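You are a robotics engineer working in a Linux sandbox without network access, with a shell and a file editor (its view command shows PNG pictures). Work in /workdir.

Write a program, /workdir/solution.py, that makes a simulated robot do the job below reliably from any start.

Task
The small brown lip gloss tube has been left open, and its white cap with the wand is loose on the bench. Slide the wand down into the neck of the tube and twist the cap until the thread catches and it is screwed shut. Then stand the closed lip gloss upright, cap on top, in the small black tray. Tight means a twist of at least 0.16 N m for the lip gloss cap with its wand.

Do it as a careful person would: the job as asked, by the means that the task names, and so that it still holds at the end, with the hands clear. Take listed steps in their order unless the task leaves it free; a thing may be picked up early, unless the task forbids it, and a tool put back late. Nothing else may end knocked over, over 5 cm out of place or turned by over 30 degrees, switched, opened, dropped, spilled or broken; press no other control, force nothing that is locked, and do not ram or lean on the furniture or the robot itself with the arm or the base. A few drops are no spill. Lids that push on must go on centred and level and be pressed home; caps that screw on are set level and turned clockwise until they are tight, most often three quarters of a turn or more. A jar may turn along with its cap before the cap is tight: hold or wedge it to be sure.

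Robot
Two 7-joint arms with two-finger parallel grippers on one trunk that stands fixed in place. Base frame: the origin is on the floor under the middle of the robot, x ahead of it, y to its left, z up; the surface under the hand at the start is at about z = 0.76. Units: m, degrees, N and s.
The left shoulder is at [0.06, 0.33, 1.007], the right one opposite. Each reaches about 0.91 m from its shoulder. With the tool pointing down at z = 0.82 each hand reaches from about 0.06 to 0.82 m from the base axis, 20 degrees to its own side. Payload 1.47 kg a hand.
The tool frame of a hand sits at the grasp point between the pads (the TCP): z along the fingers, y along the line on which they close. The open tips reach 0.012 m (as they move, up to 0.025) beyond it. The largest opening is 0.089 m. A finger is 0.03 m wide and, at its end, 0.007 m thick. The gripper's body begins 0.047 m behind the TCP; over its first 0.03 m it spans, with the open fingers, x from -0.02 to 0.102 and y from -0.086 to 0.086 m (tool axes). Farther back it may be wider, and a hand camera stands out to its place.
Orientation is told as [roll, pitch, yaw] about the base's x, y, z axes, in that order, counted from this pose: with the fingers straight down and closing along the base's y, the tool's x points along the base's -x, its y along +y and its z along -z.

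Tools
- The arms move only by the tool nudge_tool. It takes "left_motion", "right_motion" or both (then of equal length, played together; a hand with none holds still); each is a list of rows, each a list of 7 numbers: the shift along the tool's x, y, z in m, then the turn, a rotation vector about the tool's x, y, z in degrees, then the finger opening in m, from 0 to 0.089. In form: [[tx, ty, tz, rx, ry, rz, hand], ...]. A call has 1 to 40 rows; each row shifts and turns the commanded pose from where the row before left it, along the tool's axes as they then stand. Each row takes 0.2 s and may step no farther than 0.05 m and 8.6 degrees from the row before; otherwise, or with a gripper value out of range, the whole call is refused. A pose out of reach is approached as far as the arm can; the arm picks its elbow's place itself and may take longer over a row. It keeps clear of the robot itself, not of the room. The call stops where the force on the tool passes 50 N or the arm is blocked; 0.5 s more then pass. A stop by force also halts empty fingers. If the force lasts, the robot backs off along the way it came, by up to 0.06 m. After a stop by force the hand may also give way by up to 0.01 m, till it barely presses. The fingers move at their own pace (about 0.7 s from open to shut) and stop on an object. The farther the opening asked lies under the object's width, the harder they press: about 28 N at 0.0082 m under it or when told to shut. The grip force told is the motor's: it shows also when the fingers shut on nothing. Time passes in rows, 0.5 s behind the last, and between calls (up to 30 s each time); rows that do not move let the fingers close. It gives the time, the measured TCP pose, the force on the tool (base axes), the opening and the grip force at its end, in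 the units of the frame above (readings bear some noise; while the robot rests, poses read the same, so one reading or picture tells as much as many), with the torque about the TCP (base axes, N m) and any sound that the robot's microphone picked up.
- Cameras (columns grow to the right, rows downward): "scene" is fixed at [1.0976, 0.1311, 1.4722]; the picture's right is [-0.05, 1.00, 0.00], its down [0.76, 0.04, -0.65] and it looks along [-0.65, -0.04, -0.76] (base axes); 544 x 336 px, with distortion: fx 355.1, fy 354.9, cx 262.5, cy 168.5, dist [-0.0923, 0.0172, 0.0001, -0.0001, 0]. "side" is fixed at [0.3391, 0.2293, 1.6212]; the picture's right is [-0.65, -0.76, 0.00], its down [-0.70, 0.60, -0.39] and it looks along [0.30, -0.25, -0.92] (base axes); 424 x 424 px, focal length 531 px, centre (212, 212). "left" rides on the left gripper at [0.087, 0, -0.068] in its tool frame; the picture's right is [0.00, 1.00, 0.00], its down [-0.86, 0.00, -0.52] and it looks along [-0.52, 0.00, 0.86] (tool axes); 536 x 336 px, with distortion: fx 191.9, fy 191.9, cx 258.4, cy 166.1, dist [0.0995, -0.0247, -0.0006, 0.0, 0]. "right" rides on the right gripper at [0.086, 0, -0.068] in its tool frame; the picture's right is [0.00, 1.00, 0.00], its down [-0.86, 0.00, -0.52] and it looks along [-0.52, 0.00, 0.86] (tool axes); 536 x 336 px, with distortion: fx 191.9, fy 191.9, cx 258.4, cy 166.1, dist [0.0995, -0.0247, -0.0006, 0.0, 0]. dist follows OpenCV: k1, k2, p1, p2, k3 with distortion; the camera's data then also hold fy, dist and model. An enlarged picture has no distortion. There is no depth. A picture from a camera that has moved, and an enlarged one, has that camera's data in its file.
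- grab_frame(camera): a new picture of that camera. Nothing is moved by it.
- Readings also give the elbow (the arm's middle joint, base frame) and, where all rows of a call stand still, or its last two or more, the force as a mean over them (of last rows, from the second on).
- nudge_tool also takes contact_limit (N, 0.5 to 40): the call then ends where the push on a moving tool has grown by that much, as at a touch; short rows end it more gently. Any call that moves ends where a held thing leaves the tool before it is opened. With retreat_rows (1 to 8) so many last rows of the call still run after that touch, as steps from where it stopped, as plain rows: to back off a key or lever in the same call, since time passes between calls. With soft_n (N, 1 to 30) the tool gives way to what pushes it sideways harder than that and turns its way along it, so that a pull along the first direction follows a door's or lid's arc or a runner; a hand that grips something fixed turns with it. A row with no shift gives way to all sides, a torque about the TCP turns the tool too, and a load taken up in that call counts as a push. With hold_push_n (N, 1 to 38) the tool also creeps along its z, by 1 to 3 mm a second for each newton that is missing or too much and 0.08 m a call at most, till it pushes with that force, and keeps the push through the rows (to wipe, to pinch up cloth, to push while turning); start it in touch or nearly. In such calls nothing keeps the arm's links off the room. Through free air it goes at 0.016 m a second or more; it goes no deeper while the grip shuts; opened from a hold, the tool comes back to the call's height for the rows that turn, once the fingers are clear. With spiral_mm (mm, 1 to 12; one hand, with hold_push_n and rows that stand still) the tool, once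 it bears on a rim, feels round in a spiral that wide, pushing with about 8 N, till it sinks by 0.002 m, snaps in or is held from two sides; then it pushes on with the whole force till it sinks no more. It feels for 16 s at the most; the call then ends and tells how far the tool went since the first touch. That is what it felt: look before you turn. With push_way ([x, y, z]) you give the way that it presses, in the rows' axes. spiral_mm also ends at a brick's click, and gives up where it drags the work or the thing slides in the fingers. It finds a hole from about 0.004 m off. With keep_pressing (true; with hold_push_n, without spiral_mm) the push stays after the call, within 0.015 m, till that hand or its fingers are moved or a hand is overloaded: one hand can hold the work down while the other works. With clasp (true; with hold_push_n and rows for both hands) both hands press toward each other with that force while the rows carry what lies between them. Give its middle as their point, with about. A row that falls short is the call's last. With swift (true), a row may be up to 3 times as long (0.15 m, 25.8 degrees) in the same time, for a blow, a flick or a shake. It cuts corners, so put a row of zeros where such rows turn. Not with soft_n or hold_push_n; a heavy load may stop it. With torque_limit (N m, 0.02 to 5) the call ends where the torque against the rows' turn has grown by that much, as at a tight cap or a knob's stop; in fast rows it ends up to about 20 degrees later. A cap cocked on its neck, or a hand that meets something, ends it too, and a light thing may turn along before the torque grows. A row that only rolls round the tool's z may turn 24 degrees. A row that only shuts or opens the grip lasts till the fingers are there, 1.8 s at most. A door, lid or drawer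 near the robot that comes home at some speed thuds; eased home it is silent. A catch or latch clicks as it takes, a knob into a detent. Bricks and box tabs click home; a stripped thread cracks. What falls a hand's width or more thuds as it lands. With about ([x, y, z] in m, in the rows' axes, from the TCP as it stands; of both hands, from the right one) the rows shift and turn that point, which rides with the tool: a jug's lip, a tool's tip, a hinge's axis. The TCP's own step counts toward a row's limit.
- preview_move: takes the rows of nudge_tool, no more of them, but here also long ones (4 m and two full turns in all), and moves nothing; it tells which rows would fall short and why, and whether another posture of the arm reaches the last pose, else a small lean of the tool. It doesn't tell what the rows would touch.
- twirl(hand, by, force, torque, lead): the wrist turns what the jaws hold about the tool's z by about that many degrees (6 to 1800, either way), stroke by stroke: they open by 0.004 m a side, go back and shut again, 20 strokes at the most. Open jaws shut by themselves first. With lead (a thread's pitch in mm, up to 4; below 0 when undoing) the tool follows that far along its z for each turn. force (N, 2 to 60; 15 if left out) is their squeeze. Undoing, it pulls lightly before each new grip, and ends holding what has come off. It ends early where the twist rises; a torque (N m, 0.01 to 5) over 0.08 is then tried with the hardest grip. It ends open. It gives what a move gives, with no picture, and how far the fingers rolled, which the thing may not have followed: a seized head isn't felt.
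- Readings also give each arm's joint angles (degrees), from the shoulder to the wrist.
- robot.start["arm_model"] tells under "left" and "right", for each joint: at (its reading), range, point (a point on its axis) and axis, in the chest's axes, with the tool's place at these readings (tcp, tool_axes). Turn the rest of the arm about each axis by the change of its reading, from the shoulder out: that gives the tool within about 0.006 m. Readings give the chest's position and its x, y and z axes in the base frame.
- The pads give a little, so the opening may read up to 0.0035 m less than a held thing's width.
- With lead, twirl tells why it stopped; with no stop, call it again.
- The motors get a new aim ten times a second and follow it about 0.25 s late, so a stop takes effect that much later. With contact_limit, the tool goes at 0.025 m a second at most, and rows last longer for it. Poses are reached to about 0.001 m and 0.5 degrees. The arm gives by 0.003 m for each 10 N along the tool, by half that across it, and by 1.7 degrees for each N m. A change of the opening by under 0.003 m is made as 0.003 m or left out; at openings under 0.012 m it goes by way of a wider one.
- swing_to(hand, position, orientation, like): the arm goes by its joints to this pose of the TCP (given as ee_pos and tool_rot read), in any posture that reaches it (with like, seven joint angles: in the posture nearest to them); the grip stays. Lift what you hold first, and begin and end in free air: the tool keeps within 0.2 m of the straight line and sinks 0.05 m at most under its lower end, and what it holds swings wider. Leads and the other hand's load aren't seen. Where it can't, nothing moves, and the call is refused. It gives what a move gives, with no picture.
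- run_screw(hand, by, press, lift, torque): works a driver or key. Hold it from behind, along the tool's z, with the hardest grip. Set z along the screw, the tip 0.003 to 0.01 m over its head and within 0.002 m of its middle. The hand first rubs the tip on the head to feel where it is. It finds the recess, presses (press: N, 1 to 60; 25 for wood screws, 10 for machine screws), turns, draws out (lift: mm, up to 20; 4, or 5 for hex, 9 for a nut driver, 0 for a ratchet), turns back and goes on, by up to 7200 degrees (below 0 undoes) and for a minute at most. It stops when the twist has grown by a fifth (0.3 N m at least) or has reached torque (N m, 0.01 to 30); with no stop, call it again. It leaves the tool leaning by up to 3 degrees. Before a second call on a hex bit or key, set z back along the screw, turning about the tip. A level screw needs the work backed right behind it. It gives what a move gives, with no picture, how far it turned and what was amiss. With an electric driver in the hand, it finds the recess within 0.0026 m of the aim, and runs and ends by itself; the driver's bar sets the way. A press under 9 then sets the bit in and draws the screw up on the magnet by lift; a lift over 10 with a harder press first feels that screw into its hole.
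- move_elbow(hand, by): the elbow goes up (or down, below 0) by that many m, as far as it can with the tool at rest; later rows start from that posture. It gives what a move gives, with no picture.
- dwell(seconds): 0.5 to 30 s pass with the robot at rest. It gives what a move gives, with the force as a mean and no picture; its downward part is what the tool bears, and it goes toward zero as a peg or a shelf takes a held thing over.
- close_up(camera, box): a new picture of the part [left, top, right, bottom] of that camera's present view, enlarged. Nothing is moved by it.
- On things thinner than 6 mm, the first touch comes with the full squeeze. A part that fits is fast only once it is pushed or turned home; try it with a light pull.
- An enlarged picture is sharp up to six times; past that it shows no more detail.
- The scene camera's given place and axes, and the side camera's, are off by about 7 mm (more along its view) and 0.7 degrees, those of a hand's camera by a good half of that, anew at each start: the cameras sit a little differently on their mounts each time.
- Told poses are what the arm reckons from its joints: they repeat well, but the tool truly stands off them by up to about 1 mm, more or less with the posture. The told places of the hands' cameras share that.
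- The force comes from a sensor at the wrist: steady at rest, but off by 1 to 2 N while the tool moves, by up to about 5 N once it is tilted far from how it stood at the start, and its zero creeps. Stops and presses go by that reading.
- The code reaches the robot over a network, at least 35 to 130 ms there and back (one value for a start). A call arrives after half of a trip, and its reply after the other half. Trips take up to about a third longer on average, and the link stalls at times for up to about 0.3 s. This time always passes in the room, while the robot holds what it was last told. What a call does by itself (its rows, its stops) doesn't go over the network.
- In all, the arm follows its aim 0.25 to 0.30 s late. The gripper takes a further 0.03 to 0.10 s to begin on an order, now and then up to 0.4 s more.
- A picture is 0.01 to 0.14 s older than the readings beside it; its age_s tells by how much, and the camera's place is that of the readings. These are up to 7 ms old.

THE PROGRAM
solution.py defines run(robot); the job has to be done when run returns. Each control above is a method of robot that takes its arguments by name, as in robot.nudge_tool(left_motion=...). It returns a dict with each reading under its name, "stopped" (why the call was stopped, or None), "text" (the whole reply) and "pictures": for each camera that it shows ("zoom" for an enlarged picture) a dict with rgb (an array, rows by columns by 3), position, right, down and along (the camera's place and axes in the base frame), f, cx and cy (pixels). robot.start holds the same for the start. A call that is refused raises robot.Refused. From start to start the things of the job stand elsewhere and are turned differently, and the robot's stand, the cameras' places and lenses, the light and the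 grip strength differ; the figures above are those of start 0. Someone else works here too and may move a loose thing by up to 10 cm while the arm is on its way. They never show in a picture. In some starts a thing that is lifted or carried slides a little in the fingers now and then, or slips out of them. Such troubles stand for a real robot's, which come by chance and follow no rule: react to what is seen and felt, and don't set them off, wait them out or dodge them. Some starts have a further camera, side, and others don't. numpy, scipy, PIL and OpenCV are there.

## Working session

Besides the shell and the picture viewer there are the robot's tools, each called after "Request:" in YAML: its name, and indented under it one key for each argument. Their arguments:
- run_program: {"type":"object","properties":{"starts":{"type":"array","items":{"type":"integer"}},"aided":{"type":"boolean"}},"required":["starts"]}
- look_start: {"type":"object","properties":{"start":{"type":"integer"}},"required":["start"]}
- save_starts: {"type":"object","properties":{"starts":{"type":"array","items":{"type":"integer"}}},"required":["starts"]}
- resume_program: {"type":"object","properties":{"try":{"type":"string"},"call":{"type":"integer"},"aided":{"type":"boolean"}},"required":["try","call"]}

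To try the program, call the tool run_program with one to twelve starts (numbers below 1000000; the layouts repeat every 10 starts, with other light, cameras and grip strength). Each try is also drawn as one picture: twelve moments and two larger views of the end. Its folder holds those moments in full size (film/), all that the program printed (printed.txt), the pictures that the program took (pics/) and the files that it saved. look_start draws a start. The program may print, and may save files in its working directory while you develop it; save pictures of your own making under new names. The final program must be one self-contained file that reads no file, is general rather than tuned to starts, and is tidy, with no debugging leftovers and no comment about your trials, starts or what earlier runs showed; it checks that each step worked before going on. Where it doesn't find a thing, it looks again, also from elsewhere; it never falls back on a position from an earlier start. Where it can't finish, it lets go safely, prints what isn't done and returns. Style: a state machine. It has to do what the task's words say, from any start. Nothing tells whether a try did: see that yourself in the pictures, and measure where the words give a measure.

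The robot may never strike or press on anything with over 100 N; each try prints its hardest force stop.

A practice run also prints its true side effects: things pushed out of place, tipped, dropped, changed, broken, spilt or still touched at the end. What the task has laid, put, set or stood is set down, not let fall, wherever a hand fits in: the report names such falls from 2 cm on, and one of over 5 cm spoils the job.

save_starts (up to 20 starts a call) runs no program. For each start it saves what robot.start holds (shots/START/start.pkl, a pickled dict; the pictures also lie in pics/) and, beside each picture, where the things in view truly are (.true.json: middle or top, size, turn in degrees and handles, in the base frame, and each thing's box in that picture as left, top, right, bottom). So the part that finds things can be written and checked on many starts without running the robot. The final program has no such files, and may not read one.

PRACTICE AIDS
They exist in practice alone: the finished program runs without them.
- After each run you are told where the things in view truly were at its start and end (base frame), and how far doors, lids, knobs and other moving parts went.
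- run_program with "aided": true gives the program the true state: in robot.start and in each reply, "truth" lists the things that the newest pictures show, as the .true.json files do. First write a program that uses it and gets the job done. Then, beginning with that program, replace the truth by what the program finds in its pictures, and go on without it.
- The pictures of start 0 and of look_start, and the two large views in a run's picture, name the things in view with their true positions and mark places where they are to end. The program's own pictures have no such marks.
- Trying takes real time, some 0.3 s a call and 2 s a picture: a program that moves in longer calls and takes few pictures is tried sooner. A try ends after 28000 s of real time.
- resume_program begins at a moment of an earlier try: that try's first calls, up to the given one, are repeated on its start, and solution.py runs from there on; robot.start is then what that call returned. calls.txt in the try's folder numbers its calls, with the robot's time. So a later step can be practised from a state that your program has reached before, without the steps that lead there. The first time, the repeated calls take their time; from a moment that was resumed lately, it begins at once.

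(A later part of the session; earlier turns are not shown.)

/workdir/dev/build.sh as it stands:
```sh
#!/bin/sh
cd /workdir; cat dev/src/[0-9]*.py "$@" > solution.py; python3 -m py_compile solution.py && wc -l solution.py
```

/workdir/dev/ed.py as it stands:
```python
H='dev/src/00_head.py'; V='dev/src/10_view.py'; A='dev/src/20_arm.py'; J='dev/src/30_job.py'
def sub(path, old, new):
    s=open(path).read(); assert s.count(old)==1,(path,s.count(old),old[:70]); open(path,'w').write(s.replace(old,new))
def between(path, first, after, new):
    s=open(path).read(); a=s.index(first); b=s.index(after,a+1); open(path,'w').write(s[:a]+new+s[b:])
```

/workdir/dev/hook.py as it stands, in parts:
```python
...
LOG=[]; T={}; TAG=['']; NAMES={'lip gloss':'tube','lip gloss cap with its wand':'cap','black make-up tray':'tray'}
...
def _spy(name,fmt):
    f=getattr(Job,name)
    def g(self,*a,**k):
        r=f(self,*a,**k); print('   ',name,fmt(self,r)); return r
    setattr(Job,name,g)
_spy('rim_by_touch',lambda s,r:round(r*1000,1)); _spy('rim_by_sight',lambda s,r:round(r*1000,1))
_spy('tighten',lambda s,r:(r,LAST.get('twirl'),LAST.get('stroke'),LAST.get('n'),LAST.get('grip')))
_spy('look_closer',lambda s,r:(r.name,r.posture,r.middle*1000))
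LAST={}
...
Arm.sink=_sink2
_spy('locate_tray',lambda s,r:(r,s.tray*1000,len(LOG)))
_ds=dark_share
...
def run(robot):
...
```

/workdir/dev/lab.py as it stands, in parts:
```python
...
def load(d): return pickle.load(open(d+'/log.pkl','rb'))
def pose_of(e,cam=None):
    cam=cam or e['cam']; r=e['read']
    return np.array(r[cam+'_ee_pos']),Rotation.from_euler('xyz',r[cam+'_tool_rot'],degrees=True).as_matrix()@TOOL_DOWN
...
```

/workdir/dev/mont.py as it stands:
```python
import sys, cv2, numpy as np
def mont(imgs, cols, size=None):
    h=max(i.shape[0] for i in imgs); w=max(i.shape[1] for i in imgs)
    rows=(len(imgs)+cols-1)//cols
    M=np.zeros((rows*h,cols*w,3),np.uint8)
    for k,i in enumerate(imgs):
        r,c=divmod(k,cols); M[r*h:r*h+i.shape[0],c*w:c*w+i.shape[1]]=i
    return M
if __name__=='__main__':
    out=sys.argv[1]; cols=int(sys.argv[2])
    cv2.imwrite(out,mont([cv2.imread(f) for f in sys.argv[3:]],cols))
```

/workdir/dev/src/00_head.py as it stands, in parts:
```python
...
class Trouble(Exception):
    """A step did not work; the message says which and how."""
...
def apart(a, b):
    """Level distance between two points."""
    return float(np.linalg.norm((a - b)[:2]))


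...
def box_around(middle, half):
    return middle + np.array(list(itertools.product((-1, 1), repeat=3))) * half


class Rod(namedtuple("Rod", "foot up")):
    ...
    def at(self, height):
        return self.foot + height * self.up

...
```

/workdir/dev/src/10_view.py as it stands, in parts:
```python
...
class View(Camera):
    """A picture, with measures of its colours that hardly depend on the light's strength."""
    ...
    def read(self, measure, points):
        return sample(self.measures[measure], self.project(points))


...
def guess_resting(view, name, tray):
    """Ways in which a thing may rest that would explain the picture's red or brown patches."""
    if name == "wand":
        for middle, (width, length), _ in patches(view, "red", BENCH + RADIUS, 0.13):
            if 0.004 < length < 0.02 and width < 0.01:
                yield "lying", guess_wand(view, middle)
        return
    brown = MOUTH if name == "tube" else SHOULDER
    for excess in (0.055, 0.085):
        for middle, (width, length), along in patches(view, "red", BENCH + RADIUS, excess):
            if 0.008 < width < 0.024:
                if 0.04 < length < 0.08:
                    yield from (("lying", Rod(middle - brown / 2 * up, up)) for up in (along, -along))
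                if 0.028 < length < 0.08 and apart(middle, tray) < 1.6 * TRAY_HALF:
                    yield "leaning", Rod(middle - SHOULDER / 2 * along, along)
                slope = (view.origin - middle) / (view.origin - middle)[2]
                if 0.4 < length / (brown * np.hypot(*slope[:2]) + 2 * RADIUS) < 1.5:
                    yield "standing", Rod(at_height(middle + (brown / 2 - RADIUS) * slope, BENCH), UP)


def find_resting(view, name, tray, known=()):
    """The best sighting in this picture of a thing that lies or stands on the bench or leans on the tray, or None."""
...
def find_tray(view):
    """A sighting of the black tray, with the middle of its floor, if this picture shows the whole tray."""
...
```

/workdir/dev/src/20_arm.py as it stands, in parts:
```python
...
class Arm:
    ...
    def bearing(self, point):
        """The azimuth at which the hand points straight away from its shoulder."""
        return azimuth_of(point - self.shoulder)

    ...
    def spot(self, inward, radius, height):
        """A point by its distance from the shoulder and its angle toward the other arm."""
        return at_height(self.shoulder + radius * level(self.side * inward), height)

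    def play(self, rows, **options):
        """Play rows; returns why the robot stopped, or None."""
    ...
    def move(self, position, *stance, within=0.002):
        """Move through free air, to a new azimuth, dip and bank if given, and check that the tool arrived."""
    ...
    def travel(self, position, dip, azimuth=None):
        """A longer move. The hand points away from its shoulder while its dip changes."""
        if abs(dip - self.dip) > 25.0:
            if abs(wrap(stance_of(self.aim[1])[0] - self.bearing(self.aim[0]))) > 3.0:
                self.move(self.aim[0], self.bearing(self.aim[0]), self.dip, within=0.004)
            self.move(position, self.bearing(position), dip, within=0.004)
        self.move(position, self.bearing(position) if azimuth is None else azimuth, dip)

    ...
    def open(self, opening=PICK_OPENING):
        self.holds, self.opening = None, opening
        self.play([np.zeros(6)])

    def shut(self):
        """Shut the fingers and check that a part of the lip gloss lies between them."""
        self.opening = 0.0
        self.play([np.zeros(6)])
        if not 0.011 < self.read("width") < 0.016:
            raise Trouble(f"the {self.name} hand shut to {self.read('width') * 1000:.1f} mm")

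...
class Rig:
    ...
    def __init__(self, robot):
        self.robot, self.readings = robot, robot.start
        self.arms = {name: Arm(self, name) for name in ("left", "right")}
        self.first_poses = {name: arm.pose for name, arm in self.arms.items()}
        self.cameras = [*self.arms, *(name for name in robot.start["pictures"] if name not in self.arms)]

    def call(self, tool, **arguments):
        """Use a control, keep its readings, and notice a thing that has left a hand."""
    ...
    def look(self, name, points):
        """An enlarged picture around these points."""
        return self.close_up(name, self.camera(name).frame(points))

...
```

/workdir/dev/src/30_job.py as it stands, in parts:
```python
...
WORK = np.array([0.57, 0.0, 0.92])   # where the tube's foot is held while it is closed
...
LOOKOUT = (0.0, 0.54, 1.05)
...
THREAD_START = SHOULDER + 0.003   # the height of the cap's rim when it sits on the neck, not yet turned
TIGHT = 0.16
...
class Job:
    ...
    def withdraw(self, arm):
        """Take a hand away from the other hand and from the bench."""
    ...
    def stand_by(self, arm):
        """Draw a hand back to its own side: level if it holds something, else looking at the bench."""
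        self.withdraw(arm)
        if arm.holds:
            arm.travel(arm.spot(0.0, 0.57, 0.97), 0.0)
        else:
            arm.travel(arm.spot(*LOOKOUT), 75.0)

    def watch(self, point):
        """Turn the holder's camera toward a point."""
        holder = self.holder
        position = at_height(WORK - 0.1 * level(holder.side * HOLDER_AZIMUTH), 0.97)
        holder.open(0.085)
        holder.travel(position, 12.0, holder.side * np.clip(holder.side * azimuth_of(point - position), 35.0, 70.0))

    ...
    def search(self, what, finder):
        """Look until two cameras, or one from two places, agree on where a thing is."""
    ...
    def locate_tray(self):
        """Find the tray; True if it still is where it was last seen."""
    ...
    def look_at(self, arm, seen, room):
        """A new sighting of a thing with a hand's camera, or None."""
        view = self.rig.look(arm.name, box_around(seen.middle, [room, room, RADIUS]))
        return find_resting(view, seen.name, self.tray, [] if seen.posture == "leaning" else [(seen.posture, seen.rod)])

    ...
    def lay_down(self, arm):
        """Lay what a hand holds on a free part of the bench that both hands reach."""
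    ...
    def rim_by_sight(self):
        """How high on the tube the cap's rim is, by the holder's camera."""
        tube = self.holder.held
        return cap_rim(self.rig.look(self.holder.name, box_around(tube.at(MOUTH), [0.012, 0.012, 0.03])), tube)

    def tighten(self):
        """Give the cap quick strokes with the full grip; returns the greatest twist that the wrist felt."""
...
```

```bash
cd /workdir; sed -n 1,420p dev/src/30_job.py
```

```text
# --------------------------------------------------------------------- job

WORK = np.array([0.57, 0.0, 0.92])   # where the tube's foot is held while it is closed
HOLDER_AZIMUTH, CAPPER_AZIMUTH = 55.0, 50.0   # both turned toward the other arm
PICK_DEPTH, PICK_REACH, STANDING_REACH = 0.019, 0.712, 0.8
LOOKOUT = (0.0, 0.54, 1.05)
FURTHER_LOOKOUTS = ((20.0, 0.62, 1.08), (25.0, 0.45, 1.03), (-15.0, 0.55, 1.05), (5.0, 0.38, 1.0), (10.0, 0.7, 1.05))
SPARE_SPOTS = [np.array([x, y, BENCH]) for x, ys in ((0.53, (0.0, 0.07, -0.07, 0.14, -0.14)), (0.6, (0.05, -0.05))) for y in ys]
CARRY_DIP = 45.0
THREAD_START = SHOULDER + 0.003   # the height of the cap's rim when it sits on the neck, not yet turned
TIGHT = 0.16
MOST_STEPS, MOST_FAILURES = 300, 5


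class Job:
    """The state machine: each state is a method that returns the next state, or None at the end."""

    def __init__(self, robot):
        self.rig = Rig(robot)
        self.holder, self.capper = self.rig.arms.values()
        self.tray = None
        self.cap = "off"   # then "on" the neck, perhaps "askew", and at last "tight"
        self.placed = None

    def run(self):
        state, failures = self.get_ready, Counter()
        for _ in range(MOST_STEPS):
            try:
                following = state()
                failures[state] = 0
            except (Trouble, self.rig.robot.Refused) as trouble:
                print(f"{state.__name__}: {trouble}")
                if not isinstance(trouble, Slip):
                    failures[state] += 1
                    if failures[state] > MOST_FAILURES:
                        break
                    if state in (self.size_up, self.insert_wand, self.set_down) and failures[state] % 2 == 0:
                        self.holder.well_held = self.capper.well_held = False
                following = self.take_stock
            if following is None:
                return
            state = following
        self.give_up()

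    def next_state(self):
        """The state that follows from what the hands hold."""
        if any(arm.holds and not arm.well_held for arm in (self.capper, self.holder)):
            return self.put_by
        if self.capper.holds == "lip gloss":
            return self.set_down
        if not self.holder.holds:
            return self.take_tube
        return self.take_wand if self.cap == "off" and not self.capper.holds else self.size_up

    # States

    def get_ready(self):
        """Bring both arms into a plain posture, find the tray, and make the nearer hand the capper."""
        for arm in sorted(self.rig.arms.values(), key=lambda arm: -abs(arm.pose[0][1])):
            self.straighten(arm)
        self.locate_tray()
        self.capper, self.holder = sorted(self.rig.arms.values(), key=lambda arm: apart(arm.shoulder, self.tray))
        return self.take_tube

    def take_tube(self):
        """The holder takes the tube, with the cap if that sits on it."""
        self.take(self.holder, {"off": ["tube"], "tight": ["lip gloss"]}.get(self.cap, ["lip gloss", "tube"]))
        return self.next_state()

    def take_wand(self):
        """The capper takes the cap with the wand."""
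        self.take(self.capper, ["wand"])
        return self.next_state()

    def put_by(self):
        """Lay down a thing that is not held fit for the work, so that it can be taken anew."""
        for arm, other in ((self.capper, self.holder), (self.holder, self.capper)):
            if arm.holds and not arm.well_held:
                self.stand_by(other)
                self.lay_down(arm)
        return self.next_state()

    def size_up(self):
        """Hold the tube out, look at it with both hands' cameras, and make it stand plumb."""
        holder, capper = self.holder, self.capper
        azimuth = capper.side * CAPPER_AZIMUTH
        if holder.dip > 25.0:
            self.stand_by(holder)
        if capper.dip > 25.0:
            capper.travel(capper.spot(30.0, 0.55, 0.99), 0.0)
        capper.move(WORK + 0.07 * UP - 0.12 * level(azimuth), azimuth, 0.0)
        for _ in range(4):
            holder.move(*holder.upright_pose(0.0, WORK, holder.side * HOLDER_AZIMUTH))
            tube = self.sight_tube()
            if angle_between(tube.up, UP) < 1.5 and np.linalg.norm(tube.foot - WORK) < 0.006:
                following = {"on": self.screw_shut, "askew": self.lift_cap, "tight": self.take_over}
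                return following.get(self.cap, self.insert_wand if capper.holds else self.take_wand)
        raise Trouble("the tube does not keep its place in the hand")

    def insert_wand(self):
        """Line the wand up over the mouth, slide it in, and let go of the cap once it is over the neck."""
        holder, capper = self.holder, self.capper
        azimuth = capper.side * CAPPER_AZIMUTH
        over = capper.upright_pose(0.0, holder.held.at(MOUTH + 0.02), azimuth)
        self.cap = "on"
        capper.move(at_height(capper.aim[0], over[0][2]))
        capper.move(*over)
        for gap in (0.012, 0.007, 0.005, 0.006, 0.005, 0.006, 0.005, 0.006):
            tube, wand = self.sight_tip_and_mouth()
            if gap < 0.007 and apart(wand.foot, tube.at(MOUTH)) < 0.0007 and angle_between(wand.up, UP) < 1.5:
                break
            capper.aim = capper.pose
            capper.move(*capper.upright_pose(0.0, tube.at(MOUTH + gap), azimuth))
        else:
            raise Trouble("the wand does not line up with the mouth")
        capper.aim = capper.pose
        capper.feel(capper.aim[0] + tube.at(THREAD_START - CAP.low - 0.001) - wand.foot, limit=2.5, step=0.002)
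        if MOUTH - 0.003 < self.rim_by_touch() < MOUTH + 0.006:
            capper.play([np.zeros(6)] * 3, hold_push_n=4.0, spiral_mm=2.0, push_way=(-capper.load.up).tolist())
        if self.rim_by_touch() > MOUTH + 0.006:
            raise Trouble("the wand did not go all the way down the neck")
        capper.open(0.035)
        capper.back_off(0.05)
        return self.screw_shut

    def screw_shut(self):
        """Take the cap from above and turn it clockwise until it is tight and its gap has closed."""
        holder, capper = self.holder, self.capper
        self.cap = "askew"
        if self.rim_by_sight() > THREAD_START + 0.003:
            raise Trouble("the cap sits on the mouth, not on the thread")
        capper.open(0.03)
        capper.move(at_height(capper.aim[0], WORK[2] + 0.15))
        capper.travel(capper.spot(28.0, 0.55, WORK[2] + 0.16), 90.0)
        above, around = holder.held.at(CAP_ON.high + 0.05), holder.held.at(CAP_ON.high + 0.013)
        capper.move(above, capper.bearing(WORK), 90.0)
        capper.move(around, within=0.0008)
        for _ in range(2):
            if self.rig.call("twirl", hand=capper.name, by=450.0, force=15.0, torque=1.25 * TIGHT, lead=2.0)["stopped"]:
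                break
        twist = self.tighten()
        capper.move(above, capper.bearing(WORK), 90.0)
        if twist < TIGHT / 2:
            raise Trouble("the thread did not catch")
        if self.rim_by_sight() > THREAD_START - 0.001:
            capper.move(around)
            self.rig.call("twirl", hand=capper.name, by=-400.0, force=30.0)
            raise Trouble("the cap jammed before it was shut")
        if twist < TIGHT:
            print(f"The cap is as tight as the fingers can turn it, but a twist of {TIGHT} N m was not felt.")
        self.cap, holder.holds = "tight", "lip gloss"
        return self.take_over

    def lift_cap(self):
        """Take a cap that sits askew from the side and draw the wand out, to begin anew."""
        capper, tube = self.capper, self.holder.held
        wand = Rod(tube.at(self.rim_by_sight() - CAP.low), tube.up)
        capper.open(0.035)
        capper.move(wand.at(GRIP_HEIGHT["wand"]) - 0.014 * capper.aim[1][:, 2])
        capper.grasp("wand", wand)
        if capper.feel(capper.aim[0] + 0.012 * tube.up, limit=6.0, step=0.001):
            capper.open(0.035)
            capper.back_off(0.05)
            return self.screw_shut
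        return self.insert_wand

    def take_over(self):
        """The capper takes the closed lip gloss by its cap, and the holder lets go."""
        self.take_standing(self.capper, "lip gloss", self.holder.held)
        self.holder.open(0.06)
        self.holder.back_off(0.07)
        return self.set_down

    def set_down(self):
        """Carry the lip gloss low to the tray, make it hang plumb, lower it until it touches and let go."""
        capper, low = self.capper, TRAY_RIM + 0.015
        self.watch(self.tray)
        self.locate_tray()
        capper.move(at_height(capper.aim[0], capper.aim[0][2] + low - capper.held.foot[2]))
        for _ in range(4):
            capper.move(*capper.upright_pose(0.0, at_height(self.tray, low), capper.bearing(self.tray)))
            gloss = self.sight_gloss()
            if angle_between(gloss.up, UP) < 2.0:
                break
        views = (self.rig.look(name, box_around(self.tray, [0.1, 0.1, 0.0])) for name in self.rig.cameras if name != capper.name)
        if not any(dark_share(view, self.tray) > 0.65 for view in views):
            raise Trouble("the tray is no longer where it was seen")
        nearly = capper.aim[0] - (gloss.foot[2] - TRAY_FLOOR - 0.008) * UP
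        touched = capper.feel(nearly, limit=3.0, step=0.004) or capper.feel(nearly - 0.02 * UP, limit=3.0, step=0.001)
        gloss = self.sight_gloss()
        if not touched or abs(gloss.foot[2] - TRAY_FLOOR) > 0.01:
            raise Trouble("the lip gloss did not come to rest on the tray's floor")
        if angle_between(gloss.up, UP) > 4.5:
            raise Trouble("the lip gloss leans too much to be let go")
        self.placed = gloss
        capper.open(0.03)
        capper.back_off(0.15)
        return self.check_result

    def check_result(self):
        """See that the lip gloss stands upright inside the tray."""
        view = self.rig.look(self.holder.name, box_around(self.placed.at(0.04), [0.025, 0.025, 0.05]))
        gloss, shares = fit_rod(view, (BODY, CAP_IN_HAND), self.placed, [0.005, 0.008, 0.003], lowest=0.02)
        if shares[0] < 0.5 or angle_between(gloss.up, UP) > 5.0:
            raise Trouble("the lip gloss did not stay standing")
        self.locate_tray()
        if apart(gloss.foot, self.tray) > TRAY_HALF - RADIUS:
            raise Trouble("the lip gloss stands outside the tray")
        print("The lip gloss is screwed shut and stands in the tray.")
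        return None

    def take_stock(self):
        """After a trouble: get the hands clear of each other and go on from what they hold."""
        holder, capper = self.holder, self.capper
        if self.tray is None:
            return self.get_ready
        carrying = capper.holds == "lip gloss"
        for arm in (capper, holder):
            if not arm.holds or (carrying and arm is holder):
                arm.open()
        if carrying:
            capper.rise(0.93)
            capper.move(capper.spot(0.0, 0.5, 0.97), 0.0, CARRY_DIP)
        for arm in (capper, holder):
            if not arm.holds:
                self.straighten(arm)
            elif arm is capper and not carrying:
                self.stand_by(arm)
        return self.next_state()

    def give_up(self):
        """Draw the hands back, lay down what they hold, and say what is not done."""
        for step in (self.stand_by, self.lay_down):
            for arm in (self.capper, self.holder):
                try:
                    if arm.holds or step == self.stand_by:
                        step(arm)
                except (Trouble, self.rig.robot.Refused) as trouble:
                    print(f"give_up: {trouble}")
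        missing = "is not seen to stand in the tray" if self.cap == "tight" else "is neither screwed shut nor in the tray"
        print(f"Not done: the lip gloss {missing}.")

    # Moving about

    def withdraw(self, arm):
        """Take a hand away from the other hand and from the bench."""
        if apart(arm.aim[0], WORK) < 0.04 and arm.aim[0][2] > WORK[2]:
            if arm.aim[0][2] > WORK[2] + 0.04:
                arm.rise(WORK[2] + 0.145)
            if arm.dip < 60.0:
                arm.back_off(0.06)
        arm.rise(0.9)

    def straighten(self, arm):
        """Bring an empty arm to its lookout, in a plain posture if it can swing there."""
        self.withdraw(arm)
        if apart(arm.aim[0], WORK) < 0.15 and self.tray is not None:
            self.stand_by(arm)
        try:
            self.rig.call("swing_to", hand=arm.name, position=arm.spot(*LOOKOUT).tolist(),
                          orientation=[0.0, 15.0, 180.0], like=[0.0, 0.0, 0.0, 108.0, 0.0, 57.0, 0.0])
        except self.rig.robot.Refused:
            pass
        self.stand_by(arm)

    def stand_by(self, arm):
        """Draw a hand back to its own side: level if it holds something, else looking at the bench."""
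        self.withdraw(arm)
        if arm.holds:
            arm.travel(arm.spot(0.0, 0.57, 0.97), 0.0)
        else:
            arm.travel(arm.spot(*LOOKOUT), 75.0)

    def watch(self, point):
        """Turn the holder's camera toward a point."""
        holder = self.holder
        position = at_height(WORK - 0.1 * level(holder.side * HOLDER_AZIMUTH), 0.97)
        holder.open(0.085)
        holder.travel(position, 12.0, holder.side * np.clip(holder.side * azimuth_of(point - position), 35.0, 70.0))

    # Finding things

    def search(self, what, finder):
        """Look until two cameras, or one from two places, agree on where a thing is."""
        sightings = []

        def confirmed(camera):
            seen = next(filter(None, map(finder, self.rig.scan(camera))), None)
            if seen:
                sightings.append(seen)
                return next((earlier for earlier in sightings[:-1] if earlier.agrees(seen, 0.035)), None)
            return None

        found = next(filter(None, map(confirmed, self.rig.cameras)), None)
        for lookout, arm in itertools.product(FURTHER_LOOKOUTS, (self.holder, self.capper)):
            if not found and not arm.holds:
                self.stand_by(arm)
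                arm.travel(arm.spot(*lookout), 75.0)
                found = confirmed(arm.name)
                self.stand_by(arm)
        if not found:
            raise Trouble(f"the {what} was not found")
        return found

    def locate_tray(self):
        """Find the tray; True if it still is where it was last seen."""
        if self.tray is not None:
            for camera in self.rig.cameras:
                seen = find_tray(self.rig.look(camera, box_around(self.tray, [0.12, 0.12, 0.0])))
                if seen and apart(seen.middle, self.tray) < 0.015:
                    return True
        self.tray = self.search("tray", find_tray).middle
        return False

    def look_at(self, arm, seen, room):
        """A new sighting of a thing with a hand's camera, or None."""
        view = self.rig.look(arm.name, box_around(seen.middle, [room, room, RADIUS]))
        return find_resting(view, seen.name, self.tray, [] if seen.posture == "leaning" else [(seen.posture, seen.rod)])

    def look_again(self, arm, seen):
        """A better sighting of a lying or leaning thing that is still expected in its place."""
        again = self.look_at(arm, seen, 0.08)
        if again is None or again.stands or not again.agrees(seen, 0.03):
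            raise Trouble(f"the {seen.name} is no longer where it was seen")
        return again

    def look_closer(self, arm, seen):
        """Bring a hand near a thing, above or aslant, until two sightings in a row agree."""
        arm.open()
        aslant = seen.stands
        for _ in range(5):
            inward, distance = arm.side * arm.bearing(seen.middle), apart(seen.middle, arm.shoulder)
            if aslant:
                arm.travel(arm.spot(inward, max(distance - 0.13, 0.36), 0.92), CARRY_DIP)
            else:
                arm.travel(arm.spot(inward, min(distance, 0.66), 0.95), 90.0, arm.along(seen.middle, seen.rod.up))
            again = self.look_at(arm, seen, 0.13)
            if again and again.agrees(seen, 0.02) and again.stands == seen.stands:
                return again
            seen, aslant = again or seen, again.stands if again else not aslant
        raise Trouble(f"the {seen.name} is not to be made out from near")

    # Taking things up and laying them down

    def lies_well(self, arm, seen):
        """Whether this hand can take a thing from straight above, with room for its fingers."""
        return (seen.posture == "lying" and apart(seen.middle, arm.shoulder) < PICK_REACH
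                and apart(seen.middle, self.tray) > 2 * TRAY_HALF)

    def take(self, arm, names):
        """Find one of these things and take it up: with this hand and fit for the work, where it lies well for that."""
        for each in (self.capper, self.holder):
            self.stand_by(each)
        seen = self.search(names[-1], lambda view: next(filter(None, (find_resting(view, n, self.tray) for n in names)), None))
        taker = self.capper if seen.stands and self.cap == "tight" else arm
        if apart(seen.middle, taker.shoulder) > (STANDING_REACH if seen.stands else PICK_REACH + 0.01):
            taker = min(self.capper, self.holder, key=lambda each: apart(seen.middle, each.shoulder))
        if taker.holds:
            self.lay_down(taker)
        seen = self.look_closer(taker, seen)
        if seen.stands:
            self.take_standing(taker, seen.name, seen.rod)
            taker.well_held = taker is self.capper and self.cap == "tight"
        elif self.lies_well(taker, seen):
            self.pick(taker, seen)
            taker.well_held = taker is arm
        else:
            self.grab(taker, seen)
            taker.well_held = False
        taker.rise(0.9)

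    def pick(self, arm, seen):
        """Take a lying thing from above with the tool's x along it, looking again on the way down."""
        arm.travel(seen.middle + 0.063 * UP, 90.0, arm.along(seen.middle, seen.rod.up))
        arm.calibrate()
        seen = self.look_again(arm, seen)
        arm.move(seen.middle + 0.058 * UP, arm.along(seen.middle, seen.rod.up), 90.0, within=0.001)
        if arm.feel(seen.middle + PICK_DEPTH * UP, limit=8.0, step=0.005):
            raise Trouble(f"the {arm.name} hand met something beside the {seen.name}")
        last = self.look_at(arm, seen, 0.06)
        if last and last.agrees(seen, 0.008) and last.rod.up @ seen.rod.up > 0.9:
            seen = last
        position, rot = arm.pose
        middle = seen.middle - (seen.middle - position) @ rot[:, 1] * rot[:, 1]
        arm.grasp(seen.name, Rod(middle - GRIP_HEIGHT[seen.name] * rot[:, 0], rot[:, 0]))

    def grab(self, arm, seen):
        """Take an ill placed thing anyhow: with the fingers close together, and leaning outward if it lies far."""
        outward = level(arm.bearing(seen.middle))
        leans = (unit(lean * outward - UP) for lean in np.arange(0.0, 0.5, 0.04))
        fingers = next((z for z in leans if arm.beyond_reach(seen.middle + 0.06 * UP + 0.015 * outward, z) < 0), -UP)
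        way = -outward
        arm.open(0.026)
        arm.travel(arm.aim[0], 90.0, arm.along(seen.middle, seen.rod.up * np.sign(seen.rod.up @ way)))
        for height in (0.045, 0.035):
            way = seen.rod.up * np.sign(seen.rod.up @ way)
            across = unit(np.cross(fingers, level(arm.along(seen.middle, way))))
            places = [seen.rod.at(h) for h in ((0.059,) if seen.name == "wand" else (0.012, 0.026, 0.04))]
            inside = apart(np.mean(places, axis=0), self.tray) < TRAY_HALF
            place = (min if inside else max)(places, key=lambda place: apart(place, self.tray))
            arm.move(place + height * UP - FINGER_TIP * fingers,
                     *stance_of(np.stack([np.cross(across, fingers), across, fingers], axis=1)))
            if height > 0.04:
                seen = self.look_again(arm, seen)
        arm.sink(BENCH + 0.002)
        try:
            arm.grasp(seen.name, Rod(place, way))
        except Trouble:
            free = at_height(across, 0.0) * np.sign(across @ at_height(self.tray - place, 0.0)) * (1 if inside else -1)
            self.rake(arm, free)
            arm.grasp(seen.name, Rod(place, way))

    def rake(self, arm, free):
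        """Get a finger between the tray's wall and a thing that lies along it, and draw the thing to the free side."""
        arm.open(0.026)
        arm.move(arm.aim[0] + 0.008 * UP + 0.022 * free)
        arm.sink(TRAY_RIM - 0.004)
        arm.move(arm.aim[0] - 0.022 * free)
        arm.sink(BENCH + 0.002)
        arm.feel(arm.aim[0] + 0.02 * free, limit=8.0, step=0.003)
```

```bash
cd /workdir; sed -n '421,$p' dev/src/30_job.py
```

```text
        arm.sink(BENCH + 0.002)

    def take_standing(self, arm, name, rod):
        """Take an upright thing near its top, with the fingers leaning so that they reach far."""
        middle = rod.at(SHAPES[name][-1].high - 0.014)
        fingers = pointing(arm.bearing(middle), CARRY_DIP)[:, 2]
        arm.open(0.035)
        arm.travel(middle - 0.07 * fingers, CARRY_DIP)
        arm.move(middle - 0.008 * fingers, within=0.001)
        arm.grasp(name, rod)

    def lay_down(self, arm):
        """Lay what a hand holds on a free part of the bench that both hands reach."""
        taken = [self.tray]
        for camera in self.rig.cameras:
            if camera != arm.name:
                view = self.rig.look(camera, np.vstack([box_around(spot, [0.1, 0.1, 0.0]) for spot in SPARE_SPOTS]))
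                taken += [middle for middle, _, _ in patches(view, "red", BENCH + RADIUS, 0.13)]
        spot = max(SPARE_SPOTS, key=lambda spot: min(0.13, *(apart(spot, point) for point in taken)))
        arm.travel(at_height(spot, 0.92), 90.0, 0.0)
        arm.move(at_height(spot, 0.84), 0.0, np.clip(arm.upright_dip + 90.0, 80.0, 105.0))
        arm.feel(at_height(spot, BENCH + 0.018), limit=2.0, step=0.002)
        arm.open()
        self.stand_by(arm)

    # Measuring what is held

    def sight_tube(self):
        """Measure how the tube sits in the holder's hand, and note whether its mouth is open."""
        holder, guess = self.holder, self.holder.held
        views = [self.rig.look(arm.name, box_around(guess.at(0.055), [0.02, 0.02, 0.035])) for arm in (holder, self.capper)]
        parts, spans = (BODY, NECK, HOLE), [0.014, 0.003, 0.0001]
        own, shares = fit_rod(views[0], parts, guess, spans, holder.covered)
        if self.capper.holds or (self.cap != "tight" and shares.min() > 0.6):
            self.cap = "off"
        if self.cap != "off":
            parts = (BODY, CAP_IN_HAND)
            own, shares = fit_rod(views[0], parts, guess, spans, holder.covered)
        other, more = fit_rod(views[1], parts, own, [0.012, 0.012, 0.005], holder.covered)
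        if min(shares.mean(), more.mean()) < 0.5:
            raise Trouble("the tube is not to be made out in the hand")
        holder.load = cross_bearings(views, (own, other), MOUTH).seen_from(holder.pose)
        return holder.held

    def sight_tip_and_mouth(self):
        """Measure the tube and the wand in the same two pictures, so that the cameras' errors cancel."""
        holder, capper = self.holder, self.capper
        tube, wand = holder.held, capper.held
        views = [self.rig.look(holder.name, np.vstack([box_around(tube.at(0.04), 0.008), box_around(wand.at(0.035), 0.01)])),
                 self.rig.look(capper.name, np.vstack([box_around(tube.at(0.05), 0.01), box_around(wand.at(0.015), 0.008)]))]
        tubes = [fit_rod(view, (BODY, NECK, HOLE), tube, spans, holder.covered + 0.002)
                 for view, spans in zip(views, ([0.012, 0.003, 0.0001], [0.012, 0.006, 0.0001]))]
        aside, shares = fit_rod(views[0], (TIP, STEM), wand, [0.01, 0.015, 0.006])
        wand = Rod(wand.at((aside.foot - wand.foot) @ wand.up), wand.up)
        own, more = fit_rod(views[1], (TIP, STEM), wand, [0.006, 0.003, 0.0001])
        if min(shares[0], more.max(), *(shares[2] for _, shares in tubes)) < 0.6:
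            raise Trouble("the wand's tip and the tube's mouth are not both to be seen")
        tube = cross_bearings(views, [rod for rod, _ in tubes], MOUTH)
        wand = cross_bearings(views, (aside, own), 0.0)
        holder.load, capper.load = tube.seen_from(holder.pose), wand.seen_from(capper.pose)
        return tube, wand

    def sight_gloss(self):
        """Measure, with the holder's camera, how the lip gloss hangs between the capper's pads."""
        capper = self.capper
        guess = capper.held
        view = self.rig.look(self.holder.name, box_around(guess.at(0.03), [0.025, 0.025, 0.045]))
        gloss, shares = fit_rod(view, (BODY._replace(high=0.042),), guess, [0.012, 0.014, 0.006],
                                sideways=np.cross(guess.up, capper.pose[1][:, 1]))
        if shares[0] > 0.55:
            capper.load = gloss.seen_from(capper.pose)
        return capper.held

    def rim_by_touch(self):
        """How high on the tube the rim of the held cap is, by the two hands' places."""
        tube = self.holder.held
        return (self.capper.held.at(CAP.low) - tube.foot) @ tube.up

    def rim_by_sight(self):
        """How high on the tube the cap's rim is, by the holder's camera."""
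        tube = self.holder.held
        return cap_rim(self.rig.look(self.holder.name, box_around(tube.at(MOUTH), [0.012, 0.012, 0.03])), tube)

    def tighten(self):
        """Give the cap quick strokes with the full grip; returns the greatest twist that the wrist felt."""
        capper, twist = self.capper, 0.0
        for _ in range(10):
            capper.move(capper.aim[0], capper.bearing(WORK) + 36.0, 90.0)
            at_rest = capper.read("wrist_torque")[2]
            capper.shut()
            stopped = capper.play([[0.0, 0.0, 0.0, 0.0, 0.0, 24.0]] * 3, torque_limit=TIGHT)
            twist = TIGHT if stopped else max(twist, capper.read("wrist_torque")[2] - at_rest)
            capper.open(0.025)
            capper.aim = capper.pose
            if twist >= TIGHT:
                break
        return twist


def run(robot):
    Job(robot).run()
```

```bash
cd /workdir; grep -h "tighten" runs/02[5-8]_start*/trace.txt | cut -c1-220; grep -h -A3 "twirl" runs/028_start30/calls.txt | head -20; cat dev/lab.py | head -60; cat dev/show.py; cat dev/evalfind.py; cat dev/mkset.py
```

```text
    tighten (0.16, (' the strokes slip, at about 0.18 N m', 381.0), ': the torque grew by the amount asked; the', 2, (22.0, 21.9))
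    tighten (0.16, ('e wrist rose to the torque asked for', 354.0), ': the torque grew by the amount asked; the', 1, (27.8, 28.0))
    tighten (0.16, ('e wrist rose to the torque asked for', 341.0), '): the torque grew by the amount asked; th', 1, (28.0, 28.1))
    tighten (0.16, ('e wrist rose to the torque asked for', 354.0), '): the torque grew by the amount asked; th', 1, (27.8, 27.1))
    tighten (0.16, ('e wrist rose to the torque asked for', 353.0), ': the torque grew by the amount asked; the', 1, (27.6, 28.3))
    tighten (0.16, ('e wrist rose to the torque asked for', 342.0), '): the torque grew by the amount asked; th', 1, (27.5, 27.6))
    tighten (0.16, ('e wrist rose to the torque asked for', 342.0), ': the torque grew by the amount asked; the', 1, (27.6, 28.0))
    tighten (0.16, ('e wrist rose to the torque asked for', 382.0), '): the torque grew by the amount asked; th', 1, (27.9, 27.9))
    tighten (0.16, ('e wrist rose to the torque asked for', 342.0), ': the torque grew by the amount asked; the', 1, (27.1, 28.0))
    tighten (0.16, (' the strokes slip, at about 0.16 N m', 367.0), ': the torque grew by the amount asked; the', 8, (21.9, 21.9))
285 317.4 s twirl
286 319.4 s nudge_tool
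287 320.7 s nudge_tool
288 321.7 s nudge_tool
import sys,pickle,glob,cv2,numpy as np
sys.path.insert(0,'dev')
from mont import mont
np.set_printoptions(precision=2,suppress=True,linewidth=200)
for f in sorted(glob.glob('dev/src/[0-2]*.py')): exec(open(f).read(),globals())
TUBE_N='lip gloss'; CAP_N='lip gloss cap with its wand'; TRAY_N='black make-up tray'
def load(d): return pickle.load(open(d+'/log.pkl','rb'))
def pose_of(e,cam=None):
    cam=cam or e['cam']; r=e['read']
    return np.array(r[cam+'_ee_pos']),Rotation.from_euler('xyz',r[cam+'_tool_rot'],degrees=True).as_matrix()@TOOL_DOWN
def bgr(v): return np.ascontiguousarray(np.clip(v.rgb,0,255).astype(np.uint8)[...,::-1])
def draw(v,edges,im=None):
    im=bgr(v) if im is None else im
    for ed in edges:
        o,f=nearest_edge(v,ed,0.0015)
        for p,q,s,ok in zip(ed.pixels,ed.normals,ed.seen,f&(np.abs(o)<max(0.0008,1.5/ed.scale))):
            if s: cv2.line(im,tuple(p.round().astype(int)),tuple((p+q*4).round().astype(int)),(0,255,0) if ok else (0,0,255))
    return im
import sys,pickle,cv2,numpy as np
sys.path.insert(0,'dev')
from mont import mont
# show.py cols scale run:i,j,k ...
ims=[]
for a in sys.argv[3:]:
    d,idx=a.split(':'); log=pickle.load(open(f'runs/{d}/log.pkl','rb'))
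    for i in idx.split(','):
        e=log[int(i)]
        im=np.ascontiguousarray(np.array(e['pic']['rgb'],np.uint8)[...,::-1]); s=float(sys.argv[2])*336/im.shape[0]
        im=cv2.resize(im,None,fx=s,fy=s,interpolation=cv2.INTER_AREA)
        cv2.putText(im,f"{d[-7:]} {i} {e['tag']} {e['cam']}",(4,14),0,0.45,(0,0,255),1); ims.append(im)
cv2.imwrite('dev/m.png',mont(ims,int(sys.argv[1])))
exec(open('dev/lab.py').read())
from collections import Counter
C=Counter()
for o in pickle.load(open('dev/set.pkl','rb')):
    v=View(o['pic']); s=find_resting(v,o['name'],o['tray'])
    if s is None: r='miss' if o['inview'] else 'out'
    elif apart(s.middle,o['true'])>0.045: r='FALSE'
    elif s.stands!=(o['posture']=='standing'): r='POSTURE'
    else: r='ok'
    C[o['name'],o['posture'],'far' if o['tag']=='search' else 'near',r]+=1
    if r=='FALSE' or (r in('miss','POSTURE') and o['tag']!='search'): print(o['id'],o['cam'],o['name'],o['posture'],r,o['true'],None if s is None else (s.posture,s.middle),round(v.scale(o['true'])))
print('; '.join(' '.join(k)+f' {C[k]}' for k in sorted(C) if k[-1]!='out'))
exec(open('dev/lab.py').read())
out=[]; seen=set()
for d in sorted(sum((glob.glob(p) for p in sys.argv[1:]),[])):
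    try: log=load(d)
    except Exception: continue
    for i,e in enumerate(log):
        st,tag=e['tag'].split(':')
        if st not in('take_tube','take_wand') or tag not in('search','look_closer','pick','grab','take','look_again'): continue
        T=e['truth']
        if TUBE_N not in T or CAP_N not in T: continue
        tm,cm=np.array(T[TUBE_N]['centre']),np.array(T[CAP_N]['centre']); tray=np.array(T[TRAY_N]['top']) if TRAY_N in T else np.zeros(3)
        shut=np.linalg.norm(tm-cm)<0.025
        name='wand' if st=='take_wand' else 'lip gloss' if shut else 'tube'
        t=T[CAP_N if name=='wand' else TUBE_N]; true=np.array(t['centre'])
        pic=dict(e['pic']); pic['rgb']=np.array(pic['rgb'],np.uint8)
        if e['cam'] in e['shift']: pic['position']=np.array(pic['position'])+pose_of(e)[1]@e['shift'][e['cam']]
        v=Camera(pic); p=v.project(true); inview=bool((p>0.04*v.scale(true)).all() and (p<v.size-0.04*v.scale(true)).all())
        key=(d[-4:],name,e['cam'],tuple((true*100).round()),tuple((v.origin*50).round()),tuple((p/40).round()))
        if key in seen: continue
        seen.add(key)
        out.append(dict(id=f'{d[5:]}:{i}',tag=tag,cam=e['cam'],name=name,true=true,t=t,tray=tray,pic=pic,inview=inview,posture='standing' if t['tilt']<20 else 'lying' if t['tilt']>84 else 'leaning'))
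pickle.dump(out,open('dev/set.pkl','wb')); print(len(out),sum(o['inview'] for o in out))
```

```bash
cd /workdir; python3 dev/mkset.py 'runs/019_*' 'runs/02[0-8]_*'; cat > dev/col.py <<'E'
exec(open('dev/lab.py').read())
rows=[]
for o in pickle.load(open('dev/set.pkl','rb')):
    if o['name']=='wand': continue
    v=View(o['pic']); s=find_resting(v,o['name'],o['tray'])
    if s is None: continue
    ok=apart(s.middle,o['true'])<0.045
    pts=s.rod.at(np.linspace(0.025,0.045,8)[:,None])
    r,w=np.nanmedian(v.read('red',pts)),np.nanmedian(v.read('warm',pts))
    rows.append((ok,r,w))
    if not ok: print('FALSE',o['id'],o['cam'],s.posture,s.middle,r,w,r/w)
a=np.array([x for x in rows if x[0]]); print(len(a)); 
for k,n in((a[:,1],'red'),(a[:,2],'warm'),(a[:,1]/a[:,2],'ratio')): print(n,np.percentile(k,[0,1,5,25,50,75,95,100]))
E
time python3 dev/col.py
```

```text
787 303
FALSE 028_start31:124 right standing [ 0.68 -0.48  0.81] 0.12700593 0.54511416 0.23298961
FALSE 028_start31:136 right lying [ 0.68 -0.47  0.77] 0.1256884 0.5273423 0.2383431
240
red [0.06 0.06 0.07 0.09 0.1  0.11 0.12 0.13]
warm [0.06 0.09 0.12 0.15 0.17 0.18 0.21 0.21]
ratio [0.48 0.52 0.56 0.59 0.6  0.62 0.68 0.94]
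real	1m37.431s
user	1m24.697s
sys	0m14.833s
```

```bash
cd /workdir; python3 dev/evalfind.py | tail -30 > dev/before.txt; cat > dev/e1.py <<'E'
exec(open('dev/ed.py').read())
sub(V,'''            if 0.008 < width < 0.024:
''','''            yellow = view.read("warm", middle[None])[0] > 3.0 * view.read("red", middle[None])[0]
            if 0.008 < width < 0.024 and not yellow:
''')
between(J,'''        for _ in range(2):
            if self.rig.call("twirl", hand=capper.name, by=450.0''','''        if self.rim_by_sight() > THREAD_START - 0.001:''','''        for _ in range(2):
            stopped = self.rig.call("twirl", hand=capper.name, by=450.0, force=15.0, torque=FIRM, lead=2.0)["stopped"]
            if stopped:
                break
        tight = "torque asked" in str(stopped)
        caught = tight or self.twist_to(TIGHT / 2, strokes=3)
        tight = tight or caught and (self.twist_to(FIRM, strokes=10) or self.twist_to(TIGHT, strokes=4))
        capper.move(above, capper.bearing(WORK), 90.0)
        if not caught:
            raise Trouble("the thread did not catch")
''')
sub(J,"        if twist < TIGHT:\n","        if not tight:\n")
sub(J,"TIGHT = 0.16\n","TIGHT, FIRM = 0.16, 0.2   # the twist that is asked, and the one aimed at\n")
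between(J,"    def tighten(self):","\n\ndef run(robot)",'''    def twist_to(self, torque, strokes):
        """Give the cap quick strokes with the full grip until the wrist feels this twist; False if it never does."""
        capper = self.capper
        for _ in range(strokes):
            capper.move(capper.aim[0], capper.bearing(WORK) + 60.0, 90.0)
            capper.shut()
            stopped = capper.play([[0.0, 0.0, 0.0, 0.0, 0.0, 24.0]] * 5, torque_limit=torque)
            capper.open(0.025)
            capper.aim = capper.pose
            if stopped:
                return True
        return False
''')
sub(J,'''        if holder.dip > 25.0:
            self.stand_by(holder)
''','''        if holder.dip > 25.0:
            holder.travel(holder.spot(22.0, 0.56, 0.94), 0.0)
''')
sub('dev/hook.py',"_spy('tighten',lambda s,r:(r,LAST.get('twirl'),LAST.get('stroke'),LAST.get('n'),LAST.get('grip')))","_spy('twist_to',lambda s,r:('tighten',r,LAST.get('twirl'),LAST.get('stroke'),LAST.get('n'),LAST.get('grip')))")
E
python3 dev/e1.py; python3 dev/evalfind.py | tail -30 > dev/after.txt; diff dev/before.txt dev/after.txt; cat dev/after.txt
```

```text
2,4c2
< 028_start31:124 right tube standing FALSE [ 0.6  -0.11  0.79] ('standing', array([ 0.68, -0.48,  0.81])) 564
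< 028_start31:136 right tube standing FALSE [ 0.6  -0.11  0.79] ('lying', array([ 0.68, -0.47,  0.77])) 508
< lip gloss lying far ok 18; lip gloss lying near ok 27; lip gloss standing far POSTURE 1; lip gloss standing far ok 3; lip gloss standing near ok 1; tube lying far ok 61; tube lying near miss 1; tube lying near ok 99; tube standing far FALSE 2; tube standing far POSTURE 2; tube standing far miss 13; tube standing far ok 25; tube standing near ok 3; wand lying far miss 14; wand lying far ok 23; wand lying near ok 46
---
> lip gloss lying far ok 18; lip gloss lying near ok 27; lip gloss standing far POSTURE 1; lip gloss standing far ok 3; lip gloss standing near ok 1; tube lying far ok 61; tube lying near miss 1; tube lying near ok 99; tube standing far POSTURE 2; tube standing far miss 14; tube standing far ok 26; tube standing near ok 3; wand lying far miss 14; wand lying far ok 23; wand lying near ok 46
028_start31:65 right tube lying miss [ 0.59 -0.25  0.77] None 1503
lip gloss lying far ok 18; lip gloss lying near ok 27; lip gloss standing far POSTURE 1; lip gloss standing far ok 3; lip gloss standing near ok 1; tube lying far ok 61; tube lying near miss 1; tube lying near ok 99; tube standing far POSTURE 2; tube standing far miss 14; tube standing far ok 26; tube standing near ok 3; wand lying far miss 14; wand lying far ok 23; wand lying near ok 46
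```

```bash
cd /workdir; cat > dev/trayerr.py <<'E'
exec(open('dev/lab.py').read())
for d in sorted(sum((glob.glob(p) for p in sys.argv[1:]),[])):
    try: log=load(d)
    except Exception: continue
    out=[]
    for i,e in enumerate(log):
        st,tag=e['tag'].split(':')
        if not(st=='get_ready' or tag=='locate_tray'): continue
        if TRAY_N not in e['truth']: continue
        v=View(e['pic']); 
        if e['cam'] in e['shift']: v.origin=v.origin+pose_of(e)[1]@e['shift'][e['cam']]
        s=find_tray(v); t=np.array(e['truth'][TRAY_N]['top'])
        if s: out.append(f"{st[:3]}{i}{e['cam'][:2]}{((s.middle-t)[:2]*1000).round().astype(int).tolist()}")
        elif tag=='locate_tray': out.append(f"{st[:3]}{i}{e['cam'][:2]}-")
    print(d[5:],' '.join(out))
E
python3 dev/trayerr.py 'runs/019_*' 'runs/02[0-8]_*'
```

```text
019_start21 get0le[4, -6] get11sc[-5, 3]
019_start24 get10ri[5, -6] get11sc[9, -14] get20sc[9, -10]
020_start20 get20sc[-1, -2] get21si[0, 1]
020_start22 get0le[-3, -3] get11sc[6, -4]
020_start3 get10ri[-8, 3] get11sc[5, 8]
025_start20 get20sc[-1, -2] get21si[0, 1] set79le- set80ri[-6, -3] che85le[-1, -1]
025_start22 get0le[-3, -3] get11sc[6, -4]
025_start24 get10ri[5, -6] get11sc[9, -14] set49le[5, -1] che54le[5, -1]
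025_start3 get10ri[-8, 3] get11sc[5, 7]
026_start22 get0le[-3, -3] get11sc[6, -4]
026_start3 get10ri[-8, 3] get11sc[5, 7]
027_start22 get0le[-3, -3] get11sc[6, -4] set120le[-2, -5] set122le- set123ri- set124sc- set125si- set216le- set217ri- set218sc- set219si- set339le[-2, -5] set342le- set343ri- set344sc- set345si- set436le- set437ri- set438sc- set439si- set547le[-3, -5] set549le- set550ri- set551sc- set552si- set643le- set644ri- set645sc- set646si-
027_start3 get10ri[-8, 3] get11sc[5, 8] set66le- set67ri- set68sc[6, 8] set77le- set78ri- set79sc[6, 8] set81le- set82ri- set83sc- set84si- set149le- set150ri- set151sc- set152si- set216le- set217ri- set218sc- set219si- set284le- set285ri- set286sc- set287si- set373le- set374ri- set375sc[6, 8] set377le- set378ri- set379sc- set380si- set444le- set445ri- set446sc- set447si- set528le- set529ri- set530sc[6, 8] set539le- set540ri- set541sc[6, 8] set543le- set544ri- set545sc- set546si- set610le- set611ri- set612sc- set613si-
028_start22 get0le[-3, -3] get11sc[6, -4] set57le[-1, -3] che65le[-1, -3]
028_start3 get10ri[-8, 3] get11sc[5, 8] set52le[-2, 4] che57le[-2, 4]
028_start30 get20sc[0, -20] get21si[1, 5] set132le[1, 1] set133ri- set134sc[3, -16] che139le[-2, -1] che140ri[-5, -5] che141sc[3, -17]
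028_start31 get0le[1, 0] get11sc[5, 3] set220le[-1, -1] che226le[-4, -1]
```

```bash
cd /workdir; cat > dev/e2.py <<'E'
exec(open('dev/ed.py').read())
between(J,"    def locate_tray(self):","    def look_at(self",'''    def locate_tray(self):
        """Find the tray: about where it was last seen, or else anywhere."""
        if self.tray is not None:
            for camera in self.rig.cameras:
                seen = find_tray(self.rig.look(camera, box_around(self.tray, [0.12, 0.12, 0.0])))
                if seen and apart(seen.middle, self.tray) < 0.03:
                    self.tray = seen.middle
                    return
        self.tray = self.search("tray", find_tray).middle

''')
sub(A,'''        self.cameras = [*self.arms, *(name for name in robot.start["pictures"] if name not in self.arms)]''',
'''        self.cameras = [name for name in ("left", "right", "side", "scene") if name in robot.start["pictures"]]''')
between(J,"    def stand_by(self, arm):","    def watch(self",'''    def stand_by(self, arm, inward=0.0):
        """Draw a hand back to its own side: level if it holds something, else looking at the bench."""
        self.withdraw(arm)
        if arm.holds:
            arm.travel(arm.spot(inward, 0.57, 0.97), 0.0)
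        else:
            arm.travel(arm.spot(inward, *LOOKOUT), 75.0)

''')
sub(J,"LOOKOUT = (0.0, 0.54, 1.05)","LOOKOUT = (0.54, 1.05)")
sub(J,"position=arm.spot(*LOOKOUT).tolist()","position=arm.spot(0.0, *LOOKOUT).tolist()")
sub(J,'''        if taker.holds:
            self.lay_down(taker)
''','''        if taker.holds:
            self.lay_down(taker)
        other = self.holder if taker is self.capper else self.capper
        self.stand_by(other, np.clip(other.side * other.bearing(seen.middle) - 28.0, -15.0, 0.0))
''')
sub('dev/hook.py',"_spy('locate_tray',lambda s,r:(r,s.tray*1000,len(LOG)))","_spy('locate_tray',lambda s,r:(s.tray*1000,len(LOG)))")
E
python3 dev/e2.py; dev/build.sh dev/hook.py
```

```text
1254 solution.py
```

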